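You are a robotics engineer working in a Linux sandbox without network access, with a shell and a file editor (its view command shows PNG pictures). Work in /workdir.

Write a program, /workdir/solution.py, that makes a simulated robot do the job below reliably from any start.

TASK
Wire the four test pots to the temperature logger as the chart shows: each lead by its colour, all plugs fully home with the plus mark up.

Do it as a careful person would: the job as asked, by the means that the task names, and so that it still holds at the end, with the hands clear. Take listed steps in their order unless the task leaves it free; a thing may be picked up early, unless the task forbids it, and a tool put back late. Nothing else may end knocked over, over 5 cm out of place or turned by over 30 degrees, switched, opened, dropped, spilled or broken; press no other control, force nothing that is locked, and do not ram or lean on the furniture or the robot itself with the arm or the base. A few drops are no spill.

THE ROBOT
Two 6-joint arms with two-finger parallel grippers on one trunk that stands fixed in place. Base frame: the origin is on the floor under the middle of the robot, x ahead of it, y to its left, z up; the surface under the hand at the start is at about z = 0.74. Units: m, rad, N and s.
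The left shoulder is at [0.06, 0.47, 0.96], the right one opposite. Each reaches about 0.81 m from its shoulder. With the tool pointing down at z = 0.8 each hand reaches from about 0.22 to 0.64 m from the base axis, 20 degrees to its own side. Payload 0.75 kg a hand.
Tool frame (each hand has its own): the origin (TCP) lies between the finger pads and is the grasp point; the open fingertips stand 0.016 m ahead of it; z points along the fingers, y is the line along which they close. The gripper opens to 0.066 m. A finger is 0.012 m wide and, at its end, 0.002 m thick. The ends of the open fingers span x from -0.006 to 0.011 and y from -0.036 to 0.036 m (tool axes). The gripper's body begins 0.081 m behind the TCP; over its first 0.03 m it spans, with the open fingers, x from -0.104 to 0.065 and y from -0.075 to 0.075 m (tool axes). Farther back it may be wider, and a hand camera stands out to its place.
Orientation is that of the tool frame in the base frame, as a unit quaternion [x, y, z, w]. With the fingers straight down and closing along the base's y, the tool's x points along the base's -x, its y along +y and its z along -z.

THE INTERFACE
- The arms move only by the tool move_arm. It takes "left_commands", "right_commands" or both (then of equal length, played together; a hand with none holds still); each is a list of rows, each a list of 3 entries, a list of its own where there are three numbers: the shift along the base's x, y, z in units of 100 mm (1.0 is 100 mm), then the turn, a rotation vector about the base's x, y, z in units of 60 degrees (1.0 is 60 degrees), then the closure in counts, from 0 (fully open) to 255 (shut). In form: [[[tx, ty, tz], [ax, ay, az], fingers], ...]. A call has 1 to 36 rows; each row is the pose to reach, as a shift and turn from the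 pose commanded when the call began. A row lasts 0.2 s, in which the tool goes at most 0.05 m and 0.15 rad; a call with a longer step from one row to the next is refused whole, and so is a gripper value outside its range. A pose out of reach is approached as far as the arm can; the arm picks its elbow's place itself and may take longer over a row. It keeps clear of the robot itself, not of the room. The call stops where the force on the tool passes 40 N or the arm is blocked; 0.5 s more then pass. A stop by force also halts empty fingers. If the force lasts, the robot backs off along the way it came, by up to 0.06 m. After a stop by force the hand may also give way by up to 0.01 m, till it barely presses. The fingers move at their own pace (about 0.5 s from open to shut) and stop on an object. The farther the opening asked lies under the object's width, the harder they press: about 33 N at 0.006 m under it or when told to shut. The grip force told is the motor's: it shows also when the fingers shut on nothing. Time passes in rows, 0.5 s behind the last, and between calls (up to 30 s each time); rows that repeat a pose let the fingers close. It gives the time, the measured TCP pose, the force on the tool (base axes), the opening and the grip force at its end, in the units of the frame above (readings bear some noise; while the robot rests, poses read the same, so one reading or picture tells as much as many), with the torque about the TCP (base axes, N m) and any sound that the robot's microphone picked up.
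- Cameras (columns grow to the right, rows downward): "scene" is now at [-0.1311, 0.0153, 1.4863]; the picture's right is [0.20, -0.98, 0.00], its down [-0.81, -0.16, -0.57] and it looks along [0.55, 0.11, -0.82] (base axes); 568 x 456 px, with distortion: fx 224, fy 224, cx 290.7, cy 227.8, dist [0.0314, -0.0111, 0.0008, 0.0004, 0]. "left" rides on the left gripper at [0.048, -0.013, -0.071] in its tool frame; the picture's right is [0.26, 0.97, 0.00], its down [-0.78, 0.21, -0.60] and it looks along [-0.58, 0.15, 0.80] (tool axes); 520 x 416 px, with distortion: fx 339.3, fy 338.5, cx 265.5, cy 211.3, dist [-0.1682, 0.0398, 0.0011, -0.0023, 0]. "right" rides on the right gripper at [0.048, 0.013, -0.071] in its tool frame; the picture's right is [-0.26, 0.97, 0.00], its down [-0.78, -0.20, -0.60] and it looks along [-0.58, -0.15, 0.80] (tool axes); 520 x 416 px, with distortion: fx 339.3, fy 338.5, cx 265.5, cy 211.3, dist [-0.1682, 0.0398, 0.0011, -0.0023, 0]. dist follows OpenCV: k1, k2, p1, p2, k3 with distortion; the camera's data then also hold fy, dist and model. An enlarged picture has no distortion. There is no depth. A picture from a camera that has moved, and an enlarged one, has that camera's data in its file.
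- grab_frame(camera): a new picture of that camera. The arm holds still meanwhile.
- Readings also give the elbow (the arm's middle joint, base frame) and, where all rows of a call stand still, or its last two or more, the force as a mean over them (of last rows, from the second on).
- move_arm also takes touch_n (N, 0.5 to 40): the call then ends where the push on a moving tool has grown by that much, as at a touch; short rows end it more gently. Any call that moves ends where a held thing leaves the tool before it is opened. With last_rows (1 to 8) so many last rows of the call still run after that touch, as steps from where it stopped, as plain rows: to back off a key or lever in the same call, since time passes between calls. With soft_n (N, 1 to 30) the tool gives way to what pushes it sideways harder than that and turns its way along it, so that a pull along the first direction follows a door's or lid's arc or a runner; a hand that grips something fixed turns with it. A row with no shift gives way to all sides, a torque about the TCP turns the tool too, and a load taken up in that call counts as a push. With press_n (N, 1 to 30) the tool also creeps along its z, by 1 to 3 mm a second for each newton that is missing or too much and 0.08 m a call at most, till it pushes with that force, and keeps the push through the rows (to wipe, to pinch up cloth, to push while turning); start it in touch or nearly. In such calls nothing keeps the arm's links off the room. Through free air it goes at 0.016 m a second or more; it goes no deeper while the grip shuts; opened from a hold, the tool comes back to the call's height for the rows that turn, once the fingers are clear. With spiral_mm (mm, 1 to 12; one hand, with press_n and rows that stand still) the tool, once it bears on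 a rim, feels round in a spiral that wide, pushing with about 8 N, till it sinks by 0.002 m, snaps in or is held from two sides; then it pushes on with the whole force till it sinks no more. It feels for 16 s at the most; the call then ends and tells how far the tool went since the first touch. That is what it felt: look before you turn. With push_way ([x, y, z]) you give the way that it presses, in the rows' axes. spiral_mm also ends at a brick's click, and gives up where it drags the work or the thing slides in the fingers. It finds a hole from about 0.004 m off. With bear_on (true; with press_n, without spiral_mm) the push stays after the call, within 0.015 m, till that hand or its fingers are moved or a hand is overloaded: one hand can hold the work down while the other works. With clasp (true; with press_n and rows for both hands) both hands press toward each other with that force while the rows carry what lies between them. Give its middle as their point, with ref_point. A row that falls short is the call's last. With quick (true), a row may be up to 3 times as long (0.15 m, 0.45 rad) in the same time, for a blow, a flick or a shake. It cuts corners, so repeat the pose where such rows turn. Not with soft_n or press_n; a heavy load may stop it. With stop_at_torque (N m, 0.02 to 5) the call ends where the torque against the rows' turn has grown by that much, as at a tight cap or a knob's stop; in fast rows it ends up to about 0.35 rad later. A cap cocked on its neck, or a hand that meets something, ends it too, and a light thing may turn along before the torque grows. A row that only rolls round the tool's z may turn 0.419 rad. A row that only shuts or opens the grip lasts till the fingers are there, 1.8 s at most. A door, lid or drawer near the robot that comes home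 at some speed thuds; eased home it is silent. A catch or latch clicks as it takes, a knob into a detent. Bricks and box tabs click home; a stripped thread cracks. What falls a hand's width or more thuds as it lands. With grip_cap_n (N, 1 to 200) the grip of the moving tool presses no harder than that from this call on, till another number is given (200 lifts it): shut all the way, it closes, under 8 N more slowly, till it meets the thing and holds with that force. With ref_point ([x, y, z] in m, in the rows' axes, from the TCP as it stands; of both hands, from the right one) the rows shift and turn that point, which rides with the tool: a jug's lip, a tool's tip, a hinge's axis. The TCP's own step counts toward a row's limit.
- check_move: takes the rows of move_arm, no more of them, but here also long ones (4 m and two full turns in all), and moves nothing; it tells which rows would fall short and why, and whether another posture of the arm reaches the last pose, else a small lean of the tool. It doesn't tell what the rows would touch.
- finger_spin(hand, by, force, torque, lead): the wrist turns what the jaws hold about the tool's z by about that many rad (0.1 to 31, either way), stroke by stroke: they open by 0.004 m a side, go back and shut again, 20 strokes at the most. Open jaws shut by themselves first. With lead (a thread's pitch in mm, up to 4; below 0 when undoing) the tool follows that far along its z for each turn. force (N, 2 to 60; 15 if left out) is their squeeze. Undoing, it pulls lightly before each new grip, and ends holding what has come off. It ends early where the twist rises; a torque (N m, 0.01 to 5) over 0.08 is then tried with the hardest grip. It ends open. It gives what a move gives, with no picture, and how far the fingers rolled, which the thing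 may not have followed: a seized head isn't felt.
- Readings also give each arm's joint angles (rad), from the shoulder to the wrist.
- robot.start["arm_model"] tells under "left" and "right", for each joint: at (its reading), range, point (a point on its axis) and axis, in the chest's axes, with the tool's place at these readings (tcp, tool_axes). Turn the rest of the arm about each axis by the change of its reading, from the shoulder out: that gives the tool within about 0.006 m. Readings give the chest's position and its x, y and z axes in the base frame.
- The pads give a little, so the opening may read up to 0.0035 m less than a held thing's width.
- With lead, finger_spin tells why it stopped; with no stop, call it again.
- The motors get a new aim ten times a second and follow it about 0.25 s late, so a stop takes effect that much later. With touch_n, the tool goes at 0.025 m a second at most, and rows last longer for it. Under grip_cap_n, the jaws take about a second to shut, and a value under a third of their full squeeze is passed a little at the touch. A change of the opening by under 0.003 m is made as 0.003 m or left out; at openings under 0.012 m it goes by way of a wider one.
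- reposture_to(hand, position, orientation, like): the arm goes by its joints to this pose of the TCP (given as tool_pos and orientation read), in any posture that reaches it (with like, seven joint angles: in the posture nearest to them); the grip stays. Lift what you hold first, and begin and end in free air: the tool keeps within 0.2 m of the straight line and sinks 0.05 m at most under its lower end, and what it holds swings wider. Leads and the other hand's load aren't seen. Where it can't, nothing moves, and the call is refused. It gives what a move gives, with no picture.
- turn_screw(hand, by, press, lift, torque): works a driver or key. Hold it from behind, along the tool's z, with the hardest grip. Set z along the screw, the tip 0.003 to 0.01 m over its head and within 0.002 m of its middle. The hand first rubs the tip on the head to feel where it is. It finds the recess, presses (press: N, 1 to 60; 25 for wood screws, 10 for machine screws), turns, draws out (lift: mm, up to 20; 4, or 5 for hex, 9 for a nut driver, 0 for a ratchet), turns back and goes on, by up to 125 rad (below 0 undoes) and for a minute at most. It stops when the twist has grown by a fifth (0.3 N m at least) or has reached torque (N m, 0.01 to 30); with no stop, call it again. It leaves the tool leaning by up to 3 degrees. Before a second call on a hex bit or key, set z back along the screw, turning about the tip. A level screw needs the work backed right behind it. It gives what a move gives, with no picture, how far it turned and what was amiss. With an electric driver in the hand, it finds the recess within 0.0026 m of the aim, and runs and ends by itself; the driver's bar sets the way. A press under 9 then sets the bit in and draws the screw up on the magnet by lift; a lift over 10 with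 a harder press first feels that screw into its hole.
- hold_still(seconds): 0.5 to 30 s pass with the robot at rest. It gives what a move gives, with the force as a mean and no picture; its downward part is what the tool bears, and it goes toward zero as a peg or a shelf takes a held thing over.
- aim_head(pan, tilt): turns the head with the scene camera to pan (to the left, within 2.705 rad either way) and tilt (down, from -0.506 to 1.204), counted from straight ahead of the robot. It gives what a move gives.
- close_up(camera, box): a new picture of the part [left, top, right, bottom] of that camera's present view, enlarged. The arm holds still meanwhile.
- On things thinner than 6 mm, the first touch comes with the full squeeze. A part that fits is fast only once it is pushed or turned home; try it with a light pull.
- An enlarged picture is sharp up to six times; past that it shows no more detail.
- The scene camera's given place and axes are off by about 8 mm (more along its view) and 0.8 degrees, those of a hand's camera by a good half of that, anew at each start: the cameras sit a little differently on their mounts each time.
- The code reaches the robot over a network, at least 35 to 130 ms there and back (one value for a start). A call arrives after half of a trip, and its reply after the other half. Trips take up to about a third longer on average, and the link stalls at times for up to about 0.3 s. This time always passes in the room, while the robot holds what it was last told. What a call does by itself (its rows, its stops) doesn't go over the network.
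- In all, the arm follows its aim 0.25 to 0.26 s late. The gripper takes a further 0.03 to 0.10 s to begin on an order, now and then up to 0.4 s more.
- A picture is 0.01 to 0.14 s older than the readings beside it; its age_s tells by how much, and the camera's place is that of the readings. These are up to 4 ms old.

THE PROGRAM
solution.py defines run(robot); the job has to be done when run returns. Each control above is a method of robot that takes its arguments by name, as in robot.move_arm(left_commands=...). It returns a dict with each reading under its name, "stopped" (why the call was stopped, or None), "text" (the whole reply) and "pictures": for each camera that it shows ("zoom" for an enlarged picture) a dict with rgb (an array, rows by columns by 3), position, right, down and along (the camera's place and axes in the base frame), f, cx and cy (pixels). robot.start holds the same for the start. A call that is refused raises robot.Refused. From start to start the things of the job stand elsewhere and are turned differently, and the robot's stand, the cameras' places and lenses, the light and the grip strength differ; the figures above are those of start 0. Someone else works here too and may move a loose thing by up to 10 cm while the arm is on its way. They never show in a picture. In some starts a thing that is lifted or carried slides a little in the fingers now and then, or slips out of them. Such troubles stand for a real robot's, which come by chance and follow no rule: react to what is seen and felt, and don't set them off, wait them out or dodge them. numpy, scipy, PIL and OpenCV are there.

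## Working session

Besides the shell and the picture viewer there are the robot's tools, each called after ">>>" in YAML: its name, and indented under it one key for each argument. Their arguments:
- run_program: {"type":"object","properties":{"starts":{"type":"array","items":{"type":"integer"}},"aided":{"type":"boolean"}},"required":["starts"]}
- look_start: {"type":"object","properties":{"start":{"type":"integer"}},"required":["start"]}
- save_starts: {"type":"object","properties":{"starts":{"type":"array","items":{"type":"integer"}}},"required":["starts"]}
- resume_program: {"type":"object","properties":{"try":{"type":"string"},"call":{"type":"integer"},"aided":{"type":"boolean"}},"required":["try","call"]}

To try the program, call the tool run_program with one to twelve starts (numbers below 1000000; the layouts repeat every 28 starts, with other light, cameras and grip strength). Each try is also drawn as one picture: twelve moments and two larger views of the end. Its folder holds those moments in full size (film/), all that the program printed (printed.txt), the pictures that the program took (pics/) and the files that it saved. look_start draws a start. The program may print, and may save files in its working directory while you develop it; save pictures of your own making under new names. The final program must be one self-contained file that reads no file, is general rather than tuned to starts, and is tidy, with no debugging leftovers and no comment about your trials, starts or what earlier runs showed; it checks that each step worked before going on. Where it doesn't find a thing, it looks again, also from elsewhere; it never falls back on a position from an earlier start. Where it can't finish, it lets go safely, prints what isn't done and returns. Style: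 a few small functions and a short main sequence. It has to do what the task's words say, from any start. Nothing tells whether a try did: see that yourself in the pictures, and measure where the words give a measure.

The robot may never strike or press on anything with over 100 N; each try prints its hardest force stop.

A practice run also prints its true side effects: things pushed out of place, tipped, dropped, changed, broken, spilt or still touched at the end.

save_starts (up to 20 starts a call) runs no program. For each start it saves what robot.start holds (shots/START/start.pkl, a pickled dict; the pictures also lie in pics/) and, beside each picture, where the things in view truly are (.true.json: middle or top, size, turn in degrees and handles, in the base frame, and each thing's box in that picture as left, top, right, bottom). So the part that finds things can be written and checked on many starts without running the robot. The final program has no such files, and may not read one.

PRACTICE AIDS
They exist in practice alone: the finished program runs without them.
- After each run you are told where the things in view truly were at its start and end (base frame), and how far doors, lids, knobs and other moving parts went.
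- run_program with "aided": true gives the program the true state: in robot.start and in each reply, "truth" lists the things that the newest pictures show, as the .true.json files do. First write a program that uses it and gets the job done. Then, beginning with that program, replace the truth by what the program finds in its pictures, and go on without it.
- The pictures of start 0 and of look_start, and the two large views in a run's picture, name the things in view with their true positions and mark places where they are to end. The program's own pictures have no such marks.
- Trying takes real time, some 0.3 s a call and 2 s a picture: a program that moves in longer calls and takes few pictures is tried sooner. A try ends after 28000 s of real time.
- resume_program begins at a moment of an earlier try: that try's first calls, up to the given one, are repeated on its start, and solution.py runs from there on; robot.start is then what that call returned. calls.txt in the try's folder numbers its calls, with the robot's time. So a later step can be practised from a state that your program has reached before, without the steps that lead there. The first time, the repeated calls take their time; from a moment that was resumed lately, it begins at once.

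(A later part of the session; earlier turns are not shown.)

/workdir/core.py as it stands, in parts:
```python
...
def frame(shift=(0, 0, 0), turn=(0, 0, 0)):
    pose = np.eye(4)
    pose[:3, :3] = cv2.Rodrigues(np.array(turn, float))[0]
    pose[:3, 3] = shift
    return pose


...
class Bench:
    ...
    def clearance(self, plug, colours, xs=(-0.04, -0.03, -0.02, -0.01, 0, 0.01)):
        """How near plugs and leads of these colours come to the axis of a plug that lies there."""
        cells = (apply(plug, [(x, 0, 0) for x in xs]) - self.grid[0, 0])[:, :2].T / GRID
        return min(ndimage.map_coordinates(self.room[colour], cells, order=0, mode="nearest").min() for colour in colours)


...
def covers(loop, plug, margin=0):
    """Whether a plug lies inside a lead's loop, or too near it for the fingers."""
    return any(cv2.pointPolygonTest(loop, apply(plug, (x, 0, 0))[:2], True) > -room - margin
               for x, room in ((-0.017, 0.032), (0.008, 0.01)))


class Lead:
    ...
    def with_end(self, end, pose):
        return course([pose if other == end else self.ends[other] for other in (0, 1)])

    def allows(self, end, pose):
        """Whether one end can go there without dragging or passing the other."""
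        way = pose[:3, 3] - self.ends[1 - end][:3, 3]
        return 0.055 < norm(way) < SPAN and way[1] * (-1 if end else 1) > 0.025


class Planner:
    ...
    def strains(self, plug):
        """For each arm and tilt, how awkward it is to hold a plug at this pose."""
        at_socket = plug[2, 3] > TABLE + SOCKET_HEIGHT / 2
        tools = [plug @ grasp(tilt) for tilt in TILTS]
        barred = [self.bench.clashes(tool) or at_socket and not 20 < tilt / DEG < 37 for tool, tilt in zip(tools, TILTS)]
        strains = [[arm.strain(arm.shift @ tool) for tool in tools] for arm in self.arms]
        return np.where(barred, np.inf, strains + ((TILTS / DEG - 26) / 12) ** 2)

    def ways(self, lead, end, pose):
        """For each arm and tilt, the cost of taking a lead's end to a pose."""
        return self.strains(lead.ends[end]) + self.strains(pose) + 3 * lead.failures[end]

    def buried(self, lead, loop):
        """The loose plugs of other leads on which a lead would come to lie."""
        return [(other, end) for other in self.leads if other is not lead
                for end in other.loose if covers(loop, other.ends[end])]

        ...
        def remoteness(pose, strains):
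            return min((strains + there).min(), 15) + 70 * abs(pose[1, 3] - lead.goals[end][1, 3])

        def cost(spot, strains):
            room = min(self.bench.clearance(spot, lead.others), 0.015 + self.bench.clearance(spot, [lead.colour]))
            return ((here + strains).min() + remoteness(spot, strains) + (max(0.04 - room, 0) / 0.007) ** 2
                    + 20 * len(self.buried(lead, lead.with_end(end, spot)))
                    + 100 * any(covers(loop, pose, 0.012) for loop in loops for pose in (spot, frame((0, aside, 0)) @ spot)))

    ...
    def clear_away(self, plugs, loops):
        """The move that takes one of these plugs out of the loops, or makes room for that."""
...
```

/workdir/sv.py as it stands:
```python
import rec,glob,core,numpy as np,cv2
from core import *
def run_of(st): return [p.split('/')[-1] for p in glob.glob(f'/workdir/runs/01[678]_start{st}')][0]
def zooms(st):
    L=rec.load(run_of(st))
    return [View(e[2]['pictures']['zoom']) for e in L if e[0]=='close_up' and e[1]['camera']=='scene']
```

```bash
cd /workdir && sed -n 800,1100p core.py; cat stub.py dbg.py rec.py t12.py
```

```text
def draw_out(arm, socket):
    """Pulls the pins straight out of the holes."""
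    for force in np.arange(1, 24, 2):
        if depth(arm, socket) > -0.016:
            arm.push(socket @ frame((depth(arm, socket) - 2 * MM, 0, 0)), -force)
    arm.glide(arm.joints)


def plug_in(arm, bench, colour, name):
    """Brings the held plug before its socket, lines it up and presses it home."""
    guess = arm.shift @ bench.sockets[name]

    def look_from(aside):
        carry(arm, guess @ frame((-0.09, arm.mount[1, 3] + aside, 0.004)), arm.shift @ bench.row)
        return sight_socket(arm, colour, name, guess)

    socket = first_to_work(look_from, (0, 0.015, -0.015))
    for stands in [(0.06, 0.04, 0.029, 0.022)] + 4 * [(0.035, 0.027, 0.022)]:
        try:
            socket = line_up(arm, colour, socket, stands)
            if press_home(arm, socket):
                return
        finally:
            if "snap" not in arm.heard and arm.gap > 0.02:
                draw_out(arm, socket)
    raise Setback(f"the {colour} plug did not go into {name}")


def let_go(arm):
    """Takes all load off the hand, opens it and draws it up and away."""
    arm.held = None
    arm.glide(arm.joints)
    arm.open_to(max(0.04, arm.gap))
    back = 0.04 * (arm.pose[0, 3] > 0.38)
    arm.move(frame((-back / 8, 0, 0.025)) @ arm.pose, frame((-back, 0, 0.07)) @ arm.pose)
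    arm.grip = 0
    arm.park()


# ---------------------------------------------------------------- planning

def course(ends):
    """The outline of a lead between two plugs, bent as little as may be from its loop at rest."""
    start, end = (apply(plug, (-TAIL, 0, 0))[:2] for plug in ends)
    share = (np.arange(len(LOOP)) + 0.5) / len(LOOP)
    give = np.minimum.outer(share, share) - np.outer(share, share)
    headings = rest = LOOP + yaw(ends[0]) + share * (yaw(ends[1]) - yaw(ends[0]))
    for _ in range(10):
        steps = -LEAD / len(LOOP) * np.array([np.cos(headings), np.sin(headings)])
        slopes = np.array([-steps[1], steps[0]])
        miss = end - start - steps.sum(1) + slopes @ (headings - rest)
        pull = np.linalg.solve(slopes @ give @ slopes.T + 1e-6 * np.eye(2), miss)
        headings = (headings + rest + give @ slopes.T @ pull) / 2
    return np.vstack([ends[0][:2, 3], start, start + steps.cumsum(1).T, ends[1][:2, 3]]).astype(np.float32)


def covers(loop, plug, margin=0):
    """Whether a plug lies inside a lead's loop, or too near it for the fingers."""
    return any(cv2.pointPolygonTest(loop, apply(plug, (x, 0, 0))[:2], True) > -room - margin
               for x, room in ((-0.017, 0.032), (0.008, 0.01)))


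class Lead:
    """A lead's sockets and plugs from left to right; `home` and `loose` tell which ends are done and which can be taken."""

    def __init__(self, bench, colour):
        self.colour, self.others = colour, [other for other in COLOURS if other != colour]
        self.names = sorted(bench.chart[colour], key=ROW.get, reverse=True)
        self.goals = [bench.sockets[name] for name in self.names]
        self.wide = ROW[self.names[0]] - ROW[self.names[1]] > 0.25
        self.ends, self.home, self.loose = list(self.goals), set(), []
        self.failures = np.zeros((2, 2, len(TILTS)))

    def find(self, bench):
        """Looks up both plugs on the bench; tells whether they are there."""
        self.home = {end for end in self.home if bench.holds(self.names[end], self.colour, -0.017)}
        self.stuck = [end for end in (0, 1) if end not in self.home
                      and any(bench.holds(self.names[end], self.colour, depth) for depth in (-0.019, -0.025, -0.031))]
        lying = [end for end in (0, 1) if end not in self.home and end not in self.stuck]
        plugs = dict(zip(lying, bench.loose(self.colour, len(lying))))
        self.ends = [plugs.get(end, goal @ frame((-0.006 * (end in self.stuck), 0, 0))) for end, goal in enumerate(self.goals)]
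        self.loose = self.stuck + lying if len(plugs) == len(lying) else []
        return len(plugs) == len(lying)

    def with_end(self, end, pose):
        return course([pose if other == end else self.ends[other] for other in (0, 1)])

    def allows(self, end, pose):
        """Whether one end can go there without dragging or passing the other."""
        way = pose[:3, 3] - self.ends[1 - end][:3, 3]
        return 0.055 < norm(way) < SPAN and way[1] * (-1 if end else 1) > 0.025


class Planner:
    """Chooses the moves: wide leads first, each lead laid over the earlier ones and never onto a loose plug."""

    def __init__(self, arms, bench):
        self.arms, self.bench = arms, bench
        self.leads = [Lead(bench, colour) for colour in bench.chart]
        places = table_grid((0.31, bench.row[0, 3] - 0.08), (-0.46, 0.58), 0.015).reshape(-1, 3)
        self.spots = [(frame(place), self.strains(frame(place))) for place in places]

    def survey(self):
        for gaze in GAZES:
            self.bench.survey(gaze)
            if all([lead.find(self.bench) for lead in self.leads]):
                break

    def strains(self, plug):
        """For each arm and tilt, how awkward it is to hold a plug at this pose."""
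        at_socket = plug[2, 3] > TABLE + SOCKET_HEIGHT / 2
        tools = [plug @ grasp(tilt) for tilt in TILTS]
        barred = [self.bench.clashes(tool) or at_socket and not 20 < tilt / DEG < 37 for tool, tilt in zip(tools, TILTS)]
        strains = [[arm.strain(arm.shift @ tool) for tool in tools] for arm in self.arms]
        return np.where(barred, np.inf, strains + ((TILTS / DEG - 26) / 12) ** 2)

    def ways(self, lead, end, pose):
        """For each arm and tilt, the cost of taking a lead's end to a pose."""
        return self.strains(lead.ends[end]) + self.strains(pose) + 3 * lead.failures[end]

    def buried(self, lead, loop):
        """The loose plugs of other leads on which a lead would come to lie."""
        return [(other, end) for other in self.leads if other is not lead
                for end in other.loose if covers(loop, other.ends[end])]

    def can_seat(self, lead, end):
        return lead.allows(end, lead.goals[end]) and self.ways(lead, end, lead.goals[end]).min() < 25

    def best_spot(self, lead, end, loops, aside=0):
        """The best place for a plug on the way to its socket, with `aside` more room to the loops; and its worth."""
        here, there = self.ways(lead, end, lead.ends[end]) - self.strains(lead.ends[end]), self.strains(lead.goals[end])

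        def remoteness(pose, strains):
            return min((strains + there).min(), 15) + 70 * abs(pose[1, 3] - lead.goals[end][1, 3])

        def cost(spot, strains):
            room = min(self.bench.clearance(spot, lead.others), 0.015 + self.bench.clearance(spot, [lead.colour]))
            return ((here + strains).min() + remoteness(spot, strains) + (max(0.04 - room, 0) / 0.007) ** 2
                    + 20 * len(self.buried(lead, lead.with_end(end, spot)))
                    + 100 * any(covers(loop, pose, 0.012) for loop in loops for pose in (spot, frame((0, aside, 0)) @ spot)))

        least, spot = min(((cost(spot, strains), spot) for spot, strains in self.spots
                           if lead.allows(end, spot) and norm(spot[:3, 3] - lead.ends[end][:3, 3]) > 0.03),
                          key=lambda option: option[0], default=(np.inf, None))
        return remoteness(lead.ends[end], self.strains(lead.ends[end])) - least, lead, end, spot

    def clear_away(self, plugs, loops):
        """The move that takes one of these plugs out of the loops, or makes room for that."""
        for lead, end in plugs:
            if lead.wide and self.can_seat(lead, end) and not self.buried(lead, lead.with_end(end, lead.goals[end])):
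                return 0, lead, end, None
        moves = []
        for lead, end in plugs:
            avoid = loops + [course(ends) for other in self.leads if other.wide and not lead.wide for ends in (other.ends, other.goals)]
            moves.append(self.best_spot(lead, end, avoid))
            if moves[-1][0] < -40 and 1 - end in lead.loose:
                moves.append(self.best_spot(lead, 1 - end, avoid, -0.06 if end else 0.06))
        return max(moves, key=lambda move: move[0])

    def move_for(self, lead):
        """The worth of the best move toward this lead's wiring, its lead and end, and its spot unless it is the socket."""
        loops = [course(lead.goals)]
        for end in sorted(lead.loose, key=lambda end: lead.names[end]):
            if not self.buried(lead, loops[0]) and self.can_seat(lead, end):
                loops.append(lead.with_end(end, lead.goals[end]))
                if not self.buried(lead, loops[-1]):
                    return 0, lead, end, None
        in_the_way = self.buried(lead, loops[0]) or self.buried(lead, loops[-1])
        if in_the_way:
            return self.clear_away(in_the_way, [loops[0], loops[-1], course(lead.ends)])
        return max((self.best_spot(lead, end, []) for end in lead.loose), key=lambda move: move[0])

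    def next_move(self):
        def rank(lead):
            return not lead.wide, len(self.buried(lead, course(lead.goals))), -len(lead.home)

        moves = (self.move_for(lead) for lead in sorted(self.leads, key=rank) if lead.loose)
        return next((move[1:] for move in moves if move[0] > -np.inf), None)


# ---------------------------------------------------------------- the job

def move_plug(planner, lead, end, spot):
    """Takes one end of a lead to a spot on the table or, without one, into its socket."""
    bench, plug = planner.bench, lead.ends[end]
    ways = planner.ways(lead, end, lead.goals[end] if spot is None else spot)
    side, tilt = np.unravel_index(ways.argmin(), ways.shape)
    arm, hemmed_in = planner.arms[side], bench.clearance(plug, lead.others, (-0.02, -0.012)) < 0.024
    try:
        pick(arm, arm.shift @ plug, lead.colour, grasp(TILTS[tilt], 4.5 * MM if hemmed_in else MM))
        if end in lead.stuck:
            draw_out(arm, arm.pose @ arm.held)
        if spot is None:
            plug_in(arm, bench, lead.colour, lead.names[end])
            lead.home.add(end)
        else:
            put_down(arm, arm.shift @ spot, arm.shift @ bench.row)
        lead.failures[end] = 0
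    except Setback as setback:
        print(f"trying again: {setback}")
        lead.failures[end, side, tilt] += 1
        if arm.held is not None and arm.gap > 0.02:
            with contextlib.suppress(Setback):
                put_down(arm, arm.shift @ plug, arm.shift @ bench.row)
    first_to_work(let_go, 3 * [arm])


def wire_up(robot, arms):
    """Does the job; gives the sockets that are still open."""
    for arm in arms:
        arm.park()
        arm.calibrate()
    bench = first_to_work(lambda gaze: Bench(robot, gaze), GAZES)
    for arm in arms:
        first_to_work(lambda back: get_bearings(arm, bench, back), (0.125, 0.15, 0.11))
        arm.park()
    planner = Planner(arms, bench)
    planner.survey()
    for _ in range(40):
        move = planner.next_move()
        if move is None:
            break
        move_plug(planner, *move)
        planner.survey()
    return [name for lead in planner.leads for end, name in enumerate(lead.names) if end not in lead.home]


def run(robot):
    arms = [Arm(robot, side) for side in ("left", "right")]
    try:
        still_open = wire_up(robot, arms)
        print(f"not done: no plug is home in {', '.join(still_open)}" if still_open else "all eight plugs are home")
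    except (Setback, robot.Refused) as trouble:
        print(f"not done: the wiring was broken off, as {trouble}")
        for arm in arms:
            with contextlib.suppress(Setback, robot.Refused):
                let_go(arm)
import sys; sys.path.insert(0,'/workdir')
import core, dbg
from rec import Rec
def run(robot):
    robot=Rec(robot); dbg.hook(robot); core.run(robot)
"""development only: overlays and printing"""
import core, cv2, numpy as np, os, sys
from core import *
np.set_printoptions(precision=1,suppress=True,linewidth=200)
def show(T): v=offset(np.eye(4),T); return f'{v[:3]*1000} {v[3:]/DEG}'
OUT='ov'; count=[0]; LOG=[None]; ROBOT=[None]
def log(*a):
    if LOG[0] is None: LOG[0]=open('log.txt','w')
    print(f'#{ROBOT[0].n}',*a,file=LOG[0],flush=True)
def save(im,tag):
    os.makedirs(OUT,exist_ok=True); count[0]+=1
    cv2.imwrite(f'{OUT}/{ROBOT[0].n:03d}{tag}.jpg',im[::-1,::-1,::-1] if im.shape[1]<=520 else im[...,::-1],[1,90])
def P(p): return tuple(int(round(v*16)) for v in p)
def draw_plug(im,view,pose,col=(255,0,0)):
    pts=view.project(apply(pose,SHELL)); h=cv2.convexHull(np.round(pts*16).astype(np.int32))
    cv2.polylines(im,[h],True,col,1,cv2.LINE_AA,4)
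    for m in (PLUS,MINUS,(PIN,0.0055,0),(PIN,-0.0055,0)): cv2.circle(im,P(view.project(apply(pose,m))),32,col,1,cv2.LINE_AA,4)
state={}
def wrap(obj,name,after=None,before=None):
    if not hasattr(obj,name): return
    f=getattr(obj,name)
    def g(*a,**k):
        if before: before(*a,**k)
        try: r=f(*a,**k)
        except Setback as e:
            log(name,'FAILED',e); raise
        if after: after(r,*a,**k)
        return r
    setattr(obj,name,g)
def hook(robot):
    ROBOT[0]=robot; LOG[0]=None
    if state.get('hooked'): return
    state['hooked']=True
    f0,s0=core.fit_plug,core.find_socket
    def fit_plug(view,guess,colour,*a,**k):
        im=view.rgb.copy(); hand=im.shape[1]<=520
        try: r=f0(view,guess,colour,*a,**k)
        except Setback:
            draw_plug(im,view,guess,(0,0,255)); save(im,'plugfail'); raise
        if hand: draw_plug(im,view,r[0]); save(im,'plug'); state['plug']=(view,r[0])
        if not r[1]: log('  no plus')
        return r
    def find_socket(view,guess,socket,*a,**k):
        im=view.rgb.copy(); im[view.clear==0,2]//=2
        def draw(p,col):
            for m in core.marks_of(socket): cv2.circle(im,P(view.project(apply(p,(0,m[0]*MM,m[1]*MM)))),32,col,1,cv2.LINE_AA,4)
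        mine=state.get('plug',(None,))[0] is view
        try: r=s0(view,guess,socket,*a,**k)
        except Setback:
            if mine: log('   sock none','at',show(inv(guess)@state['plug'][1]))
            draw(guess,(0,0,255)); save(im,'sockfail'); raise
        if im.shape[1]<=520: log('   sock',r[1],show(inv(guess)@r[0]),*(['at',show(inv(r[0])@state['plug'][1])] if mine else []))
        draw(r[0],(255,0,0)); save(im,'sock'); return r
    core.fit_plug=fit_plug; core.find_socket=find_socket
    h0=core.fit_holes
    def fit_holes(view,guess,*a,**k):
        im=view.rgb.copy(); im[view.clear==0,2]//=2
        def draw(p,col):
            for y,z,area,_ in HOLES:
                t=np.linspace(0,6.28,9); r=np.sqrt(area/np.pi)
                for q in view.project(apply(p,np.c_[0*t,y+r*np.cos(t),r*np.sin(t)]*MM)): cv2.circle(im,P(q),8,col,1,cv2.LINE_AA,4)
        try: r=h0(view,guess,*a,**k)
        except Setback:
            log('   holes none','at',show(inv(guess)@state['plug'][1])); draw(guess,(0,0,255)); save(im,'holesfail'); raise
        log('   holes',(inv(guess)@r)[:3,3]*1000,'at',show(inv(r)@state['plug'][1])); state['sock']=r
        draw(r,(255,0,0)); save(im,'holes'); return r
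    core.fit_holes=fit_holes
    wrap(core,'get_bearings',lambda r,arm,*a: log('bearings',arm.side,(arm.shift[:3,3]*1000),'err',arm.error/DEG,'mount',(arm.mount-arm.given_mount)[:3,3]*1000))
    wrap(core,'read_chart',lambda r,*a: log('chart',r))
    wrap(core,'sight_plug',lambda r,arm,guess,*a: log('   plug',(inv(guess)@r)[:3,3]*1000,round(yaw(inv(guess)@r)/DEG),'q',arm.joints[2:5].round(2).tolist()))
    def b(arm,plug,colour,hold,*a): state['hold']=hold; log(' pick',arm.side,colour,round(np.arctan2(hold[0,2],-hold[2,2])/DEG),'tip',round(apply(hold,FINGERTIP)[2]*1000+6.35,1))
    wrap(core,'pick',lambda r,arm,*a: log('  held',show(state['hold']@arm.held),'gap',arm.gap),b)
    def b(arm,bench,colour,name,*a): log(' plug_in',name)
    wrap(core,'plug_in',lambda r,*a: log(' HOME'),b)
    def a_(r,arm,*a): state['s']=r; log('  entered',show(inv(r)@arm.pose@arm.held),arm.force,'held',show(state['hold']@arm.held),'q',arm.joints[2:5].round(2).tolist())
    wrap(core,'line_up',a_)
    def b(arm,socket): state['s']=socket; log('  draw_out')
    wrap(core,'draw_out',None,b)
    def a_(r,arm,*a):
        log('   push',round(float(a[1]),1),show(inv(state['s'])@arm.pose@arm.held),arm.force,arm.heard)
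    wrap(core.Arm,'push',a_)
    def a_(r,arm,*a):
        if arm.heard and 'snap' not in arm.heard: log('  HEARD',arm.heard)
    wrap(core.Arm,'send',a_)
    wrap(core,'put_down',lambda r,arm,spot,*a: log('  put',show(inv(spot)@arm.pose@arm.held),arm.force))
    def a_(r,p,*a):
        if r:
            lead,end,spot=r
            log('MOVE',lead.colour,lead.names[end],'from',(lead.ends[end][:2,3]*1000).round(),round(yaw(lead.ends[end])/DEG),'to','socket' if spot is None else (spot[:2,3]*1000).round(),*(['STUCK'] if lead.stuck else []))
        draw_map(p.bench,p.leads,r)
    wrap(core.Planner,'next_move',a_)
    def a_(r,lead,*a):
        if not r: log('MISSING',lead.colour)
    wrap(core.Lead,'find',a_)
    wrap(core,'sight_held'); wrap(core,'sight_socket')
def draw_map(bench,leads,move=None):
    g=table_grid((0.2,0.6),(-0.5,0.6),1.4*MM)
    im=np.max([t.sample(g) for t in bench.tiles],0)[::-1,::-1].copy()
    px=lambda p: P(((g[0,-1,1]-p[1])/1.4/MM,(g[-1,0,0]-p[0])/1.4/MM))
    def box(T,col): cv2.polylines(im,[np.array([px(apply(T,(x,y,0))) for x,y in ((0,.0125),(.015,0),(0,-.0125),(-.034,-.0125),(-.034,.0125))])],True,col,1,cv2.LINE_AA,4)
    for l in leads:
        for e in l.loose: box(l.ends[e],(0,0,0))
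    if move:
        l,e,spot=move; to=l.goals[e] if spot is None else spot
        box(to,(255,0,0)); cv2.line(im,px(l.ends[e][:3,3]),px(to[:3,3]),(255,0,0),1,cv2.LINE_AA,4)
    save(im,'map')
"""development only: records every call and reply; replays them"""
import pickle, numpy as np, cv2, time
class Rec:
    def __init__(s,robot):
        s._r=robot; s.start=robot.start; s.Refused=robot.Refused; s.f=open('rec.pkl','wb'); s._dump(('start',{},robot.start)); s.n=0; s.truth=robot.start.get('truth')
    def _dump(s,e):
        r=dict(e[2]); r['pictures']={k:{**v,'rgb':cv2.imencode('.png',v['rgb'])[1]} for k,v in r.get('pictures',{}).items()}
        pickle.dump((e[0],e[1],r),s.f); s.f.flush()
    def __getattr__(s,name):
        def call(**kw):
            r=getattr(s._r,name)(**kw); s.n+=1; s.last=r
            if r.get('truth'): s.truth=r['truth']
            s._dump((name,kw,r)); return r
        return call
def load(run):
    out=[]
    with open(f'/workdir/runs/{run}/rec.pkl','rb') as f:
        while True:
            try: e=pickle.load(f)
            except EOFError: break
            for v in e[2]['pictures'].values(): v['rgb']=cv2.imdecode(v['rgb'],1)
            out.append(e)
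    return out
class Replay:
    class Refused(Exception): pass
    def __init__(s,run):
        s.log=load(run); s.start=s.log[0][2]; s.n=0; s.truth=s.start.get('truth')
    def __getattr__(s,name):
        def call(**kw):
            s.n+=1
            if s.n>=len(s.log): raise SystemExit('end of record')
            e=s.log[s.n]
            if e[0]!=name: raise SystemExit(f'diverged at {s.n}: {name} for {e[0]}')
            s.last=e[2]
            if e[2].get('truth'): s.truth=e[2]['truth']
            return e[2]
        return call
# planner on an ideal model of all layouts
import core,rec,json,numpy as np,sys,time,pickle
from core import *
from sv import run_of
class Fake(Bench):
    def __init__(s,x,c,plugs):
        s.row=frame((x,c,0.78)); s.sockets={n:s.row@frame((0,y,0)) for n,y in ROW.items()}; s.plugs=plugs; s.seated=set()
        s.grid=table_grid((0.18,x+0.06),(-0.6,0.7),GRID)
        s.chart = {"yellow": ("pot 1", "CH 3"), "green": ("pot 2", "CH 1"), "orange": ("pot 3", "CH 4"), "purple": ("pot 4", "CH 2")}
    def holds(s,n,c,d): return n in s.seated
    def loose(s,c,k): return sorted(s.plugs[c],key=lambda p:-p[1,3])
    def survey(s,g): pass
    def draw(s,leads):
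        s.room={}
        for l in leads:
            m=np.zeros(s.grid.shape[:2],np.uint8)
            f=lambda p:((np.array(p)-s.grid[0,0,:2])/GRID)[...,::-1].astype(np.int32)
            cv2.polylines(m,[f(course(l.ends))],False,1,2)
            for e in l.ends: cv2.line(m,f(apply(e,(-0.01,0,0))[:2]),f(apply(e,(-0.024,0,0))[:2]),1,12)
            s.room[l.colour]=ndimage.distance_transform_edt(m==0,GRID)
def setup(st):
    R=type('R',(),{})(); R.start=pickle.load(open(f'shots/{st}/start.pkl','rb'))
    arms=[Arm(R,s) for s in ('left','right')]
    T=json.load(open(f'shots/{st}/pics/000_scene.true.json'))['things']
    plugs={c:[frame(t['centre'],(0,0,(t['yaw']+90)*DEG))@frame(-MIDDLE) for t in T if t['name']==c+' plug'] for c in COLOURS}
    b=Fake(0.46 if st==24 else 0.529,{0:.08,17:.08,24:.12,25:-.01}.get(st,.03),plugs)
    return b,Planner(arms,b)
if __name__=='__main__':
  for st in map(int,sys.argv[1:]):
    t0=time.time(); b,p=setup(st); o=[]
    for k in range(26):
        p.survey(); b.draw(p.leads); m=p.next_move()
        if m is None: break
        l,e,spot=m
        w=p.ways(l,e,l.goals[e] if spot is None else spot); cost=w.min()
        b.plugs[l.colour]=[q for q in b.plugs[l.colour] if q is not l.ends[e]]+([] if spot is None else [spot])
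        if spot is None: b.seated.add(l.names[e]); l.home.add(e)
        o.append(f"{l.colour[0]}{'LR'[e]}>"+(l.names[e].replace(' ','') if spot is None else f'{spot[0,3]*100:.0f},{spot[1,3]*100:.0f}')+(f'({cost:.0f})' if cost>6 else ''))
    print(st,len(o),len(b.seated),' '.join(o),f'{time.time()-t0:.0f}s',flush=True)
```

```bash
cd /workdir && python3 - <<'E'
s=open('core.py').read()
s=s.replace("here, there = self.ways(lead, end, lead.ends[end]) - self.strains(lead.ends[end]), self.strains(lead.goals[end])",
"here, there = self.strains(lead.ends[end]) + 3 * lead.failures[end], self.strains(lead.goals[end])")
s=s.replace("self.ends, self.home, self.loose = list(self.goals), set(), []","self.ends, self.home, self.stuck, self.loose = list(self.goals), set(), [], []")
open('core.py','w').write(s)
E
(OMP_NUM_THREADS=1 python3 t12.py $(seq 0 13) > o1.txt 2>&1 &  OMP_NUM_THREADS=1 python3 t12.py $(seq 14 27) > o2.txt 2>&1; wait); cat o1.txt o2.txt
```

```text
0 12 8 pL>CH2 pR>pot4(9) yR>CH3 yL>pot1 gL>32,7 gR>34,1 gL>pot2 gR>CH1 oR>32,10 oL>31,16 oR>pot3 oL>CH4(8) 2s
1 13 8 yR>CH3 yL>pot1 gL>32,7 gR>34,1 pR>pot4 pL>42,-2 pL>CH2 gL>pot2 gR>CH1 oR>32,-2 oL>34,4 oR>pot3 oL>CH4 2s
2 13 8 yR>CH3 yL>pot1 gL>34,2 pR>pot4 pL>40,-2 pL>CH2 gR>32,-4 gL>pot2 gR>CH1 oR>32,-2 oL>34,4 oR>pot3 oL>CH4 2s
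3 15 8 yR>CH3 yL>pot1 gL>31,8 gR>34,-17 pL>CH2 pR>pot4 gR>34,2 gL>pot2 gR>CH1 oR>31,10 oL>31,16 oR>34,-16(6) oL>32,-4 oL>CH4 oR>pot3 2s
4 13 8 oR>32,23 yL>pot1 yR>CH3 gL>31,8 pL>CH2 pR>pot4 gR>34,2 gL>pot2 gR>CH1 oR>32,-1 oL>32,5 oR>pot3 oL>CH4 2s
5 26 4 yL>36,28 yR>CH3 pL>CH2 pR>pot4 oR>32,-5 oL>32,1 yL>pot1 gL>32,-10 gR>34,-16 gR>34,-19 gR>34,-16 gR>34,-19 gR>34,-16 gR>34,-19 gR>34,-16 gR>34,-19 gR>34,-16 gR>34,-19 gR>34,-16 gR>34,-19 gR>34,-16 gR>34,-19 gR>34,-16 gR>34,-19 gR>34,-16 gR>34,-19 4s
6 17 8 gL>34,1 pR>pot4 pL>42,-2 pL>CH2 oL>36,31 oR>32,-5 oL>37,4 yL>pot1 yR>CH3 gR>34,-10 oR>34,-16 oR>32,-20 oL>34,-14 gL>pot2 gR>CH1(7) oL>CH4 oR>pot3 2s
7 16 8 oR>34,13 oL>34,19 yR>CH3 yL>pot1 gL>34,7 gR>31,1 pR>pot4 pL>39,-2 pL>CH2 oL>32,23 oR>32,-5 gL>pot2 gR>CH1 oL>34,1 oR>pot3 oL>CH4 2s
8 17 8 pL>32,2 oR>32,31 oL>37,40 yL>pot1 yR>CH3 gL>34,7 gR>37,-13 gR>31,-20 pR>pot4 pL>CH2 gR>34,1 gL>pot2 gR>CH1 oR>34,2 oL>31,8 oR>pot3 oL>CH4 2s
9 14 8 pL>CH2 pR>pot4 oR>31,5 yR>CH3 yL>pot1 gL>32,-1 gR>32,-7 oR>31,16 gL>pot2 gR>CH1 oR>32,5 oL>31,11 oR>pot3 oL>CH4(11) 2s
10 17 8 gL>36,-14 gL>32,-19 pR>pot4 pL>CH2 oR>36,20 yR>CH3 yL>pot1 oR>32,5 gL>32,-1 gR>32,-7 oR>31,16 gL>pot2 gR>CH1 oR>32,5 oL>31,11 oR>pot3 oL>CH4(11) 2s
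11 18 8 oL>32,28 pL>39,-2 oL>36,31 oR>32,23 oL>34,34 yL>pot1 yR>CH3 gL>32,7 gR>31,-26 pL>CH2 pR>pot4 gR>34,1 gL>pot2 gR>CH1 oR>32,-4 oL>34,2 oR>pot3 oL>CH4 3s
12 12 8 yR>CH3 yL>pot1 pL>CH2 pR>pot4 gL>34,7 gR>34,1 gL>pot2 gR>CH1 oR>32,-1 oL>32,5 oR>pot3 oL>CH4 2s
13 15 8 yR>CH3 yL>pot1 gL>32,5 pR>pot4 pL>37,1 pL>CH2 gR>32,-1 gL>pot2 gR>CH1 oR>31,13 oL>31,19 oR>32,-5 oL>34,1 oR>pot3 oL>CH4 2s
14 16 8 pL>34,2 yL>pot1 yR>CH3 gL>34,-14 pL>CH2 pR>pot4 gL>34,4 gR>34,-2 gL>pot2 gR>CH1 oR>31,13 oL>31,19 oR>32,-5 oL>34,1 oR>pot3 oL>CH4 2s
15 18 8 oR>31,17 oL>31,23 oL>31,28 oR>31,22 yL>pot1 yR>CH3 gR>37,-26 gL>34,7 gR>31,-22 pR>pot4 pL>CH2 gR>34,1 gL>pot2 gR>CH1 oR>32,-5 oL>34,1 oR>pot3 oL>CH4 3s
16 15 8 gL>34,-2 pR>pot4 pL>34,-7 pL>CH2 oR>34,5 yL>pot1 yR>CH3 gR>32,-8 oR>31,14 gL>pot2 gR>CH1 oR>32,5 oL>31,11 oR>pot3 oL>CH4(11) 2s
17 14 8 gL>34,1 pL>CH2 pR>31,4 pR>pot4 oR>34,7 yL>pot1 yR>CH3 gR>32,-5 gL>34,28 gR>CH1 gL>pot2 oL>32,13 oR>pot3 oL>CH4 2s
18 15 8 pR>pot4 pL>CH2 oL>36,31 oR>31,-5 yR>CH3 yL>pot1 gL>32,-10 gR>34,-16 gL>34,22(7) gR>32,7 gR>CH1 gL>pot2 oL>34,1 oR>pot3 oL>CH4 2s
19 16 8 yR>42,10 pR>pot4 pL>CH2 oR>37,32 yR>CH3 yL>pot1 gL>34,-5 gR>32,-11 gL>32,23 gR>32,7 gR>CH1 gL>pot2 oR>34,2 oL>31,8 oR>pot3 oL>CH4 2s
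20 16 8 oR>34,1 yR>CH3 yL>pot1 gL>31,-2 gR>32,-26 pR>pot4 pL>37,-5 pL>CH2 gR>32,-8 oR>31,14 gL>pot2 gR>CH1 oR>32,-1 oL>32,5 oR>pot3 oL>CH4 2s
21 15 8 oR>37,34 yR>CH3 yL>pot1 gL>32,5 gR>36,-23 pL>CH2(9) pR>pot4 gR>32,-1 gL>pot2 gR>CH1 oR>31,8 oL>31,14 oR>pot3 oL>34,1 oL>CH4 2s
22 14 8 yR>CH3 yL>pot1 gL>32,8 gR>36,-19 pL>CH2 pR>pot4 gR>34,2 gL>pot2 gR>CH1 oR>31,8 oL>31,14 oR>pot3 oL>34,1 oL>CH4 2s
23 17 8 pL>36,4 yL>pot1 yR>CH3 gL>34,8 gR>34,-14 gR>31,-19 pR>pot4 pL>CH2 gR>34,2 gL>pot2 gR>CH1 oR>31,13 oL>31,19 oR>32,-5 oL>34,1 oR>pot3 oL>CH4 2s
24 26 4 pL>CH2 pR>32,-5 yR>CH3 yL>pot1 gR>31,-17 gR>31,-23 gL>31,-17 pR>pot4 gL>31,-2 gR>31,-20 gR>37,-22 gR>31,-19 gR>36,-22 gR>31,-19 gR>36,-22 gR>31,-19 gR>36,-22 gR>31,-19 gR>36,-22 gR>31,-19 gR>36,-22 gR>31,-19 gR>36,-22 gR>31,-19 gR>36,-22 gR>31,-19 3s
25 26 4 yR>36,7 gL>32,-20 pR>pot4 pL>CH2 oR>32,-5 oL>34,1 yL>pot1 yR>CH3 gL>32,-10 gR>34,-16 gR>34,-19 gR>34,-16 gR>34,-19 gR>34,-16 gR>34,-19 gR>34,-16 gR>34,-19 gR>34,-16 gR>34,-19 gR>34,-16 gR>34,-19 gR>34,-16 gR>34,-19 gR>34,-16 gR>34,-19 gR>34,-16 4s
26 14 8 yR>CH3 yL>pot1 gL>31,4 gR>36,-1 pR>pot4 pL>42,-4 pL>CH2 gL>pot2 gR>CH1 oR>32,10 oL>32,16 oR>pot3 oL>34,2 oL>CH4 2s
27 15 8 gL>34,-4 gL>32,-7 pR>pot4 pL>CH2 yR>CH3 yL>pot1 gR>34,-13 gL>34,22 gR>32,7 gR>CH1 gL>pot2 oR>34,2 oL>31,8 oR>pot3 oL>CH4 2s
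```

```bash
cd /workdir && python3 - <<'E'
s=open('core.py').read()
old=s[s.index("        def cost(spot, strains):"):s.index("    def clear_away(")]
new='''        def cost(spot, strains):
            room = min(self.bench.clearance(spot, lead.others), 0.015 + self.bench.clearance(spot, [lead.colour]))
            return ((here + strains).min() + remoteness(spot, strains) + (max(0.04 - room, 0) / 0.007) ** 2
                    + (20 if loops else 5) * len(self.buried(lead, lead.with_end(end, spot)))
                    + 100 * any(covers(loop, pose, 0.012) for loop in loops for pose in (spot, frame((0, aside, 0)) @ spot)))

        def helps(spot, strains):
            return norm(spot[:3, 3] - lead.ends[end][:3, 3]) > 0.03 if loops else remoteness(spot, strains) < now - 2

        now = remoteness(lead.ends[end], self.strains(lead.ends[end]))
        least, spot = min(((cost(*option), option[0]) for option in self.spots if lead.allows(end, option[0]) and helps(*option)),
                          key=lambda option: option[0], default=(np.inf, None))
        return now - least, lead, end, spot

'''
s=s.replace(old,new)
open('core.py','w').write(s)
E
(OMP_NUM_THREADS=1 python3 t12.py $(seq 0 13) > o1.txt 2>&1 &  OMP_NUM_THREADS=1 python3 t12.py $(seq 14 27) > o2.txt 2>&1; wait); cat o1.txt o2.txt
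```

```text
0 12 8 pL>CH2 pR>pot4(9) yR>CH3 yL>pot1 gL>32,7 gR>34,1 gL>pot2 gR>CH1 oR>32,10 oL>31,16 oR>pot3 oL>CH4(8) 1s
1 13 8 yR>CH3 yL>pot1 gL>32,7 gR>34,1 pR>pot4 pL>42,-2 pL>CH2 gL>pot2 gR>CH1 oR>32,-2 oL>34,4 oR>pot3 oL>CH4 2s
2 13 8 yR>CH3 yL>pot1 gL>34,2 pR>pot4 pL>40,-2 pL>CH2 gR>32,-4 gL>pot2 gR>CH1 oR>32,-2 oL>34,4 oR>pot3 oL>CH4 2s
3 15 8 yR>CH3 yL>pot1 gL>31,8 gR>34,-17 pL>CH2 pR>pot4 gR>34,2 gL>pot2 gR>CH1 oR>31,10 oL>31,16 oR>34,-16(6) oL>32,-4 oL>CH4 oR>pot3 2s
4 13 8 oR>32,23 yL>pot1 yR>CH3 gL>31,8 pL>CH2 pR>pot4 gR>34,2 gL>pot2 gR>CH1 oR>32,-1 oL>32,5 oR>pot3 oL>CH4 2s
5 15 8 yL>36,28 yR>CH3 pL>CH2 pR>pot4 oR>32,-5 oL>32,1 yL>pot1 gL>32,-10 gR>34,-16 gL>34,22(6) gR>32,7 gR>CH1 gL>pot2 oR>pot3 oL>CH4 2s
6 17 8 gL>34,1 pR>pot4 pL>42,-2 pL>CH2 oL>36,31 oR>32,-5 oL>37,4 yL>pot1 yR>CH3 gR>34,-10 oR>34,-16 oR>32,-20 oL>34,-14 gL>pot2 gR>CH1(7) oL>CH4 oR>pot3 2s
7 16 8 oR>34,13 oL>34,19 yR>CH3 yL>pot1 gL>34,7 gR>31,1 pR>pot4 pL>39,-2 pL>CH2 oL>32,23 oR>32,-5 gL>pot2 gR>CH1 oL>34,1 oR>pot3 oL>CH4 2s
8 17 8 pL>32,2 oR>32,31 oL>37,40 yL>pot1 yR>CH3 gL>34,7 gR>37,-13 gR>31,-20 pR>pot4 pL>CH2 gR>34,1 gL>pot2 gR>CH1 oR>34,2 oL>31,8 oR>pot3 oL>CH4 2s
9 14 8 pL>CH2 pR>pot4 oR>31,5 yR>CH3 yL>pot1 gL>32,-1 gR>32,-7 oR>31,16 gL>pot2 gR>CH1 oR>32,5 oL>31,11 oR>pot3 oL>CH4(11) 2s
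10 17 8 gL>36,-14 gL>32,-19 pR>pot4 pL>CH2 oR>36,20 yR>CH3 yL>pot1 oR>32,5 gL>32,-1 gR>32,-7 oR>31,16 gL>pot2 gR>CH1 oR>32,5 oL>31,11 oR>pot3 oL>CH4(11) 2s
11 18 8 oL>32,28 pL>39,-2 oL>36,31 oR>32,23 oL>34,34 yL>pot1 yR>CH3 gL>32,7 gR>31,-26 pL>CH2 pR>pot4 gR>34,1 gL>pot2 gR>CH1 oR>32,-4 oL>34,2 oR>pot3 oL>CH4 3s
12 12 8 yR>CH3 yL>pot1 pL>CH2 pR>pot4 gL>34,7 gR>34,1 gL>pot2 gR>CH1 oR>32,-1 oL>32,5 oR>pot3 oL>CH4 2s
13 15 8 yR>CH3 yL>pot1 gL>32,5 pR>pot4 pL>37,1 pL>CH2 gR>32,-1 gL>pot2 gR>CH1 oR>31,13 oL>31,19 oR>32,-5 oL>34,1 oR>pot3 oL>CH4 2s
14 16 8 pL>34,2 yL>pot1 yR>CH3 gL>34,-14 pL>CH2 pR>pot4 gL>34,4 gR>34,-2 gL>pot2 gR>CH1 oR>31,13 oL>31,19 oR>32,-5 oL>34,1 oR>pot3 oL>CH4 2s
15 18 8 oR>31,17 oL>31,23 oL>31,28 oR>31,22 yL>pot1 yR>CH3 gR>37,-26 gL>34,7 gR>31,-22 pR>pot4 pL>CH2 gR>34,1 gL>pot2 gR>CH1 oR>32,-5 oL>34,1 oR>pot3 oL>CH4 2s
16 15 8 gL>34,-2 pR>pot4 pL>34,5 pL>CH2 oR>34,5 yL>pot1 yR>CH3 gR>32,-8 oR>31,14 gL>pot2 gR>CH1 oR>32,5 oL>31,11 oR>pot3 oL>CH4(11) 2s
17 14 8 gL>34,1 pL>CH2 pR>32,-5 pR>pot4 oR>34,7 yL>pot1 yR>CH3 gR>32,-5 gL>34,28 gR>CH1 gL>pot2 oL>32,13 oR>pot3 oL>CH4 2s
18 13 8 pR>pot4 pL>CH2 oL>36,31 oR>31,-5 yR>CH3 yL>pot1 gL>34,4 gR>36,-2 gL>pot2 gR>CH1 oL>34,1 oR>pot3 oL>CH4 2s
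19 16 8 yR>42,10 pR>pot4 pL>CH2 oR>37,32 yR>CH3 yL>pot1 gL>34,-5 gR>32,-11 gL>32,23 gR>32,7 gR>CH1 gL>pot2 oR>34,2 oL>31,8 oR>pot3 oL>CH4 2s
20 16 8 oR>34,1 yR>CH3 yL>pot1 gL>31,-2 gR>32,-26 pR>pot4 pL>37,-5 pL>CH2 gR>32,-8 oR>31,14 gL>pot2 gR>CH1 oR>32,-1 oL>32,5 oR>pot3 oL>CH4 2s
21 15 8 oR>37,34 yR>CH3 yL>pot1 gL>32,5 gR>36,-23 pL>CH2(9) pR>pot4 gR>32,-1 gL>pot2 gR>CH1 oR>31,8 oL>31,14 oR>pot3 oL>34,1 oL>CH4 2s
22 14 8 yR>CH3 yL>pot1 gL>32,8 gR>36,-19 pL>CH2 pR>pot4 gR>34,2 gL>pot2 gR>CH1 oR>31,8 oL>31,14 oR>pot3 oL>34,1 oL>CH4 2s
23 17 8 pL>36,4 yL>pot1 yR>CH3 gL>34,8 gR>34,-14 gR>31,-19 pR>pot4 pL>CH2 gR>34,2 gL>pot2 gR>CH1 oR>31,13 oL>31,19 oR>32,-5 oL>34,1 oR>pot3 oL>CH4 2s
24 21 8 pL>CH2 pR>32,-5 yR>CH3 yL>pot1 gR>31,-17 gR>31,-23 gL>31,-17 pR>pot4 gL>31,-2 gR>31,-20 gL>37,17 gR>31,-2 gL>pot2 gR>CH1 oR>31,44 oL>37,47 oR>31,11 oL>32,44 oL>37,14 oR>pot3(11) oL>CH4 2s
25 16 8 yR>36,7 gL>32,-20 pR>pot4 pL>CH2 oR>32,-5 oL>34,1 yL>pot1 yR>CH3 gL>32,-10 gR>34,-16 gL>34,19(6) gR>32,7 gR>CH1 gL>pot2 oR>pot3 oL>CH4 2s
26 14 8 yR>CH3 yL>pot1 gL>31,4 gR>36,-1 pR>pot4 pL>42,-4 pL>CH2 gL>pot2 gR>CH1 oR>32,10 oL>32,16 oR>pot3 oL>34,2 oL>CH4 2s
27 15 8 gL>34,-4 gL>32,-7 pR>pot4 pL>CH2 yR>CH3 yL>pot1 gR>34,-13 gL>34,22 gR>32,7 gR>CH1 gL>pot2 oR>34,2 oL>31,8 oR>pot3 oL>CH4 2s
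```

>>> run_program:
  starts: [40,50]

```text
start 40: the program ran to its end; ended at 1017 s after 660 calls; force stops 0; side effects: none; picture: runs/019_start40/film.png
truly, at the start (base frame, m): yellow lead middle [0.258, 0.158, 0.744]; yellow plug middle [0.363, 0.192, 0.746], turned -88.0 degrees; yellow plug middle [0.364, 0.123, 0.746], turned -89.0 degrees; green lead middle [0.263, -0.296, 0.742]; green plug middle [0.344, -0.22, 0.746], turned -65.0 degrees; green plug middle [0.373, -0.283, 0.746], turned -65.0 degrees; orange lead middle [0.23, 0.335, 0.739]; orange plug middle [0.335, 0.364, 0.746], turned -92.0 degrees; orange plug middle [0.337, 0.288, 0.746], turned -94.0 degrees; purple lead middle [0.344, -0.052, 0.742]; purple plug middle [0.455, -0.061, 0.746], turned -113.0 degrees; purple plug middle [0.428, -0.125, 0.746], turned -113.0 degrees
truly, at the end (base frame, m): yellow lead middle [0.41, 0.175, 0.755]; yellow plug middle [0.512, 0.341, 0.78], turned -90.0 degrees; yellow plug middle [0.512, 0.006, 0.78], turned -90.0 degrees; green lead middle [0.411, 0.127, 0.756]; green plug middle [0.512, 0.225, 0.78], turned -90.0 degrees; green plug middle [0.512, 0.106, 0.78], turned -90.0 degrees; orange lead middle [0.312, 0.144, 0.746]; orange plug middle [0.31, 0.033, 0.746], turned 4.0 degrees; orange plug middle [0.347, 0.088, 0.751], turned -126.0 degrees; purple lead middle [0.421, -0.115, 0.754]; purple plug middle [0.512, 0.055, 0.78], turned -90.0 degrees; purple plug middle [0.512, -0.28, 0.78], turned -90.0 degrees
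trying again: the orange plug's outline is unclear
trying again: the orange plug doesn't show its plus mark
trying again: the orange plug doesn't show its plus mark
trying again: the orange plug doesn't show its plus mark
trying again: the orange plug doesn't show its plus mark
trying again: the orange plug doesn't show its plus mark
trying again: the orange plug doesn't show its plus mark
trying again: the orange plug doesn't show its plus mark
trying again: the orange plug doesn't show its plus mark
trying again: the orange plug doesn't show its plus mark
trying again: the orange plug doesn't show its plus mark
trying again: the orange plug doesn't show its plus mark
trying again: the orange plug doesn't show its plus mark
trying again: the orange plug doesn't show its plus mark
trying again: the orange plug doesn't show its plus mark
trying again: the orange plug doesn't show its plus mark
trying again: the orange plug doesn't show its plus mark
trying again: the orange plug doesn't show its plus mark
trying again: the orange plug doesn't show its plus mark
trying again: the orange plug doesn't show its plus mark
trying again: the orange plug doesn't show its plus mark
trying again: the orange plug doesn't show its plus mark
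trying again: the orange plug doesn't show its plus mark
trying again: the orange plug doesn't show its plus mark
trying again: the orange plug doesn't show its plus mark
trying again: the orange plug doesn't show its plus mark
trying again: the orange plug doesn't show its plus mark
trying again: the orange plug doesn't show its plus mark
trying again: the orange plug doesn't show its plus mark
trying again: the orange plug doesn't show its plus mark
not done: no plug is home in CH 4, pot 3

start 50: the program ran to its end; ended at 598 s after 428 calls; force stops 0; side effects: none; picture: runs/019_start50/film.png
truly, at the start (base frame, m): yellow lead middle [0.313, 0.22, 0.742]; yellow plug middle [0.424, 0.208, 0.746], turned -115.0 degrees; yellow plug middle [0.395, 0.144, 0.746], turned -115.0 degrees; green lead middle [0.34, -0.273, 0.742]; green plug middle [0.427, -0.204, 0.746], turned -70.0 degrees; green plug middle [0.451, -0.27, 0.746], turned -70.0 degrees; orange lead middle [0.328, 0.428, 0.742]; orange plug middle [0.439, 0.437, 0.746], turned -104.0 degrees; orange plug middle [0.422, 0.369, 0.746], turned -104.0 degrees; purple lead middle [0.341, -0.056, 0.742]; purple plug middle [0.453, -0.063, 0.746], turned -112.0 degrees; purple plug middle [0.427, -0.128, 0.746], turned -112.0 degrees
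truly, at the end (base frame, m): yellow lead middle [0.42, 0.171, 0.754]; yellow plug middle [0.512, 0.34, 0.78], turned -90.0 degrees; yellow plug middle [0.512, 0.005, 0.78], turned -90.0 degrees; green lead middle [0.405, 0.165, 0.755]; green plug middle [0.512, 0.225, 0.78], turned -90.0 degrees; green plug middle [0.512, 0.105, 0.78], turned -90.0 degrees; orange lead middle [0.404, -0.106, 0.756]; orange plug middle [0.512, -0.045, 0.78], turned -90.0 degrees; orange plug middle [0.512, -0.165, 0.78], turned -90.0 degrees; purple lead middle [0.42, -0.11, 0.754]; purple plug middle [0.512, 0.055, 0.78], turned -90.0 degrees; purple plug middle [0.512, -0.28, 0.78], turned -90.0 degrees
all eight plugs are home
```

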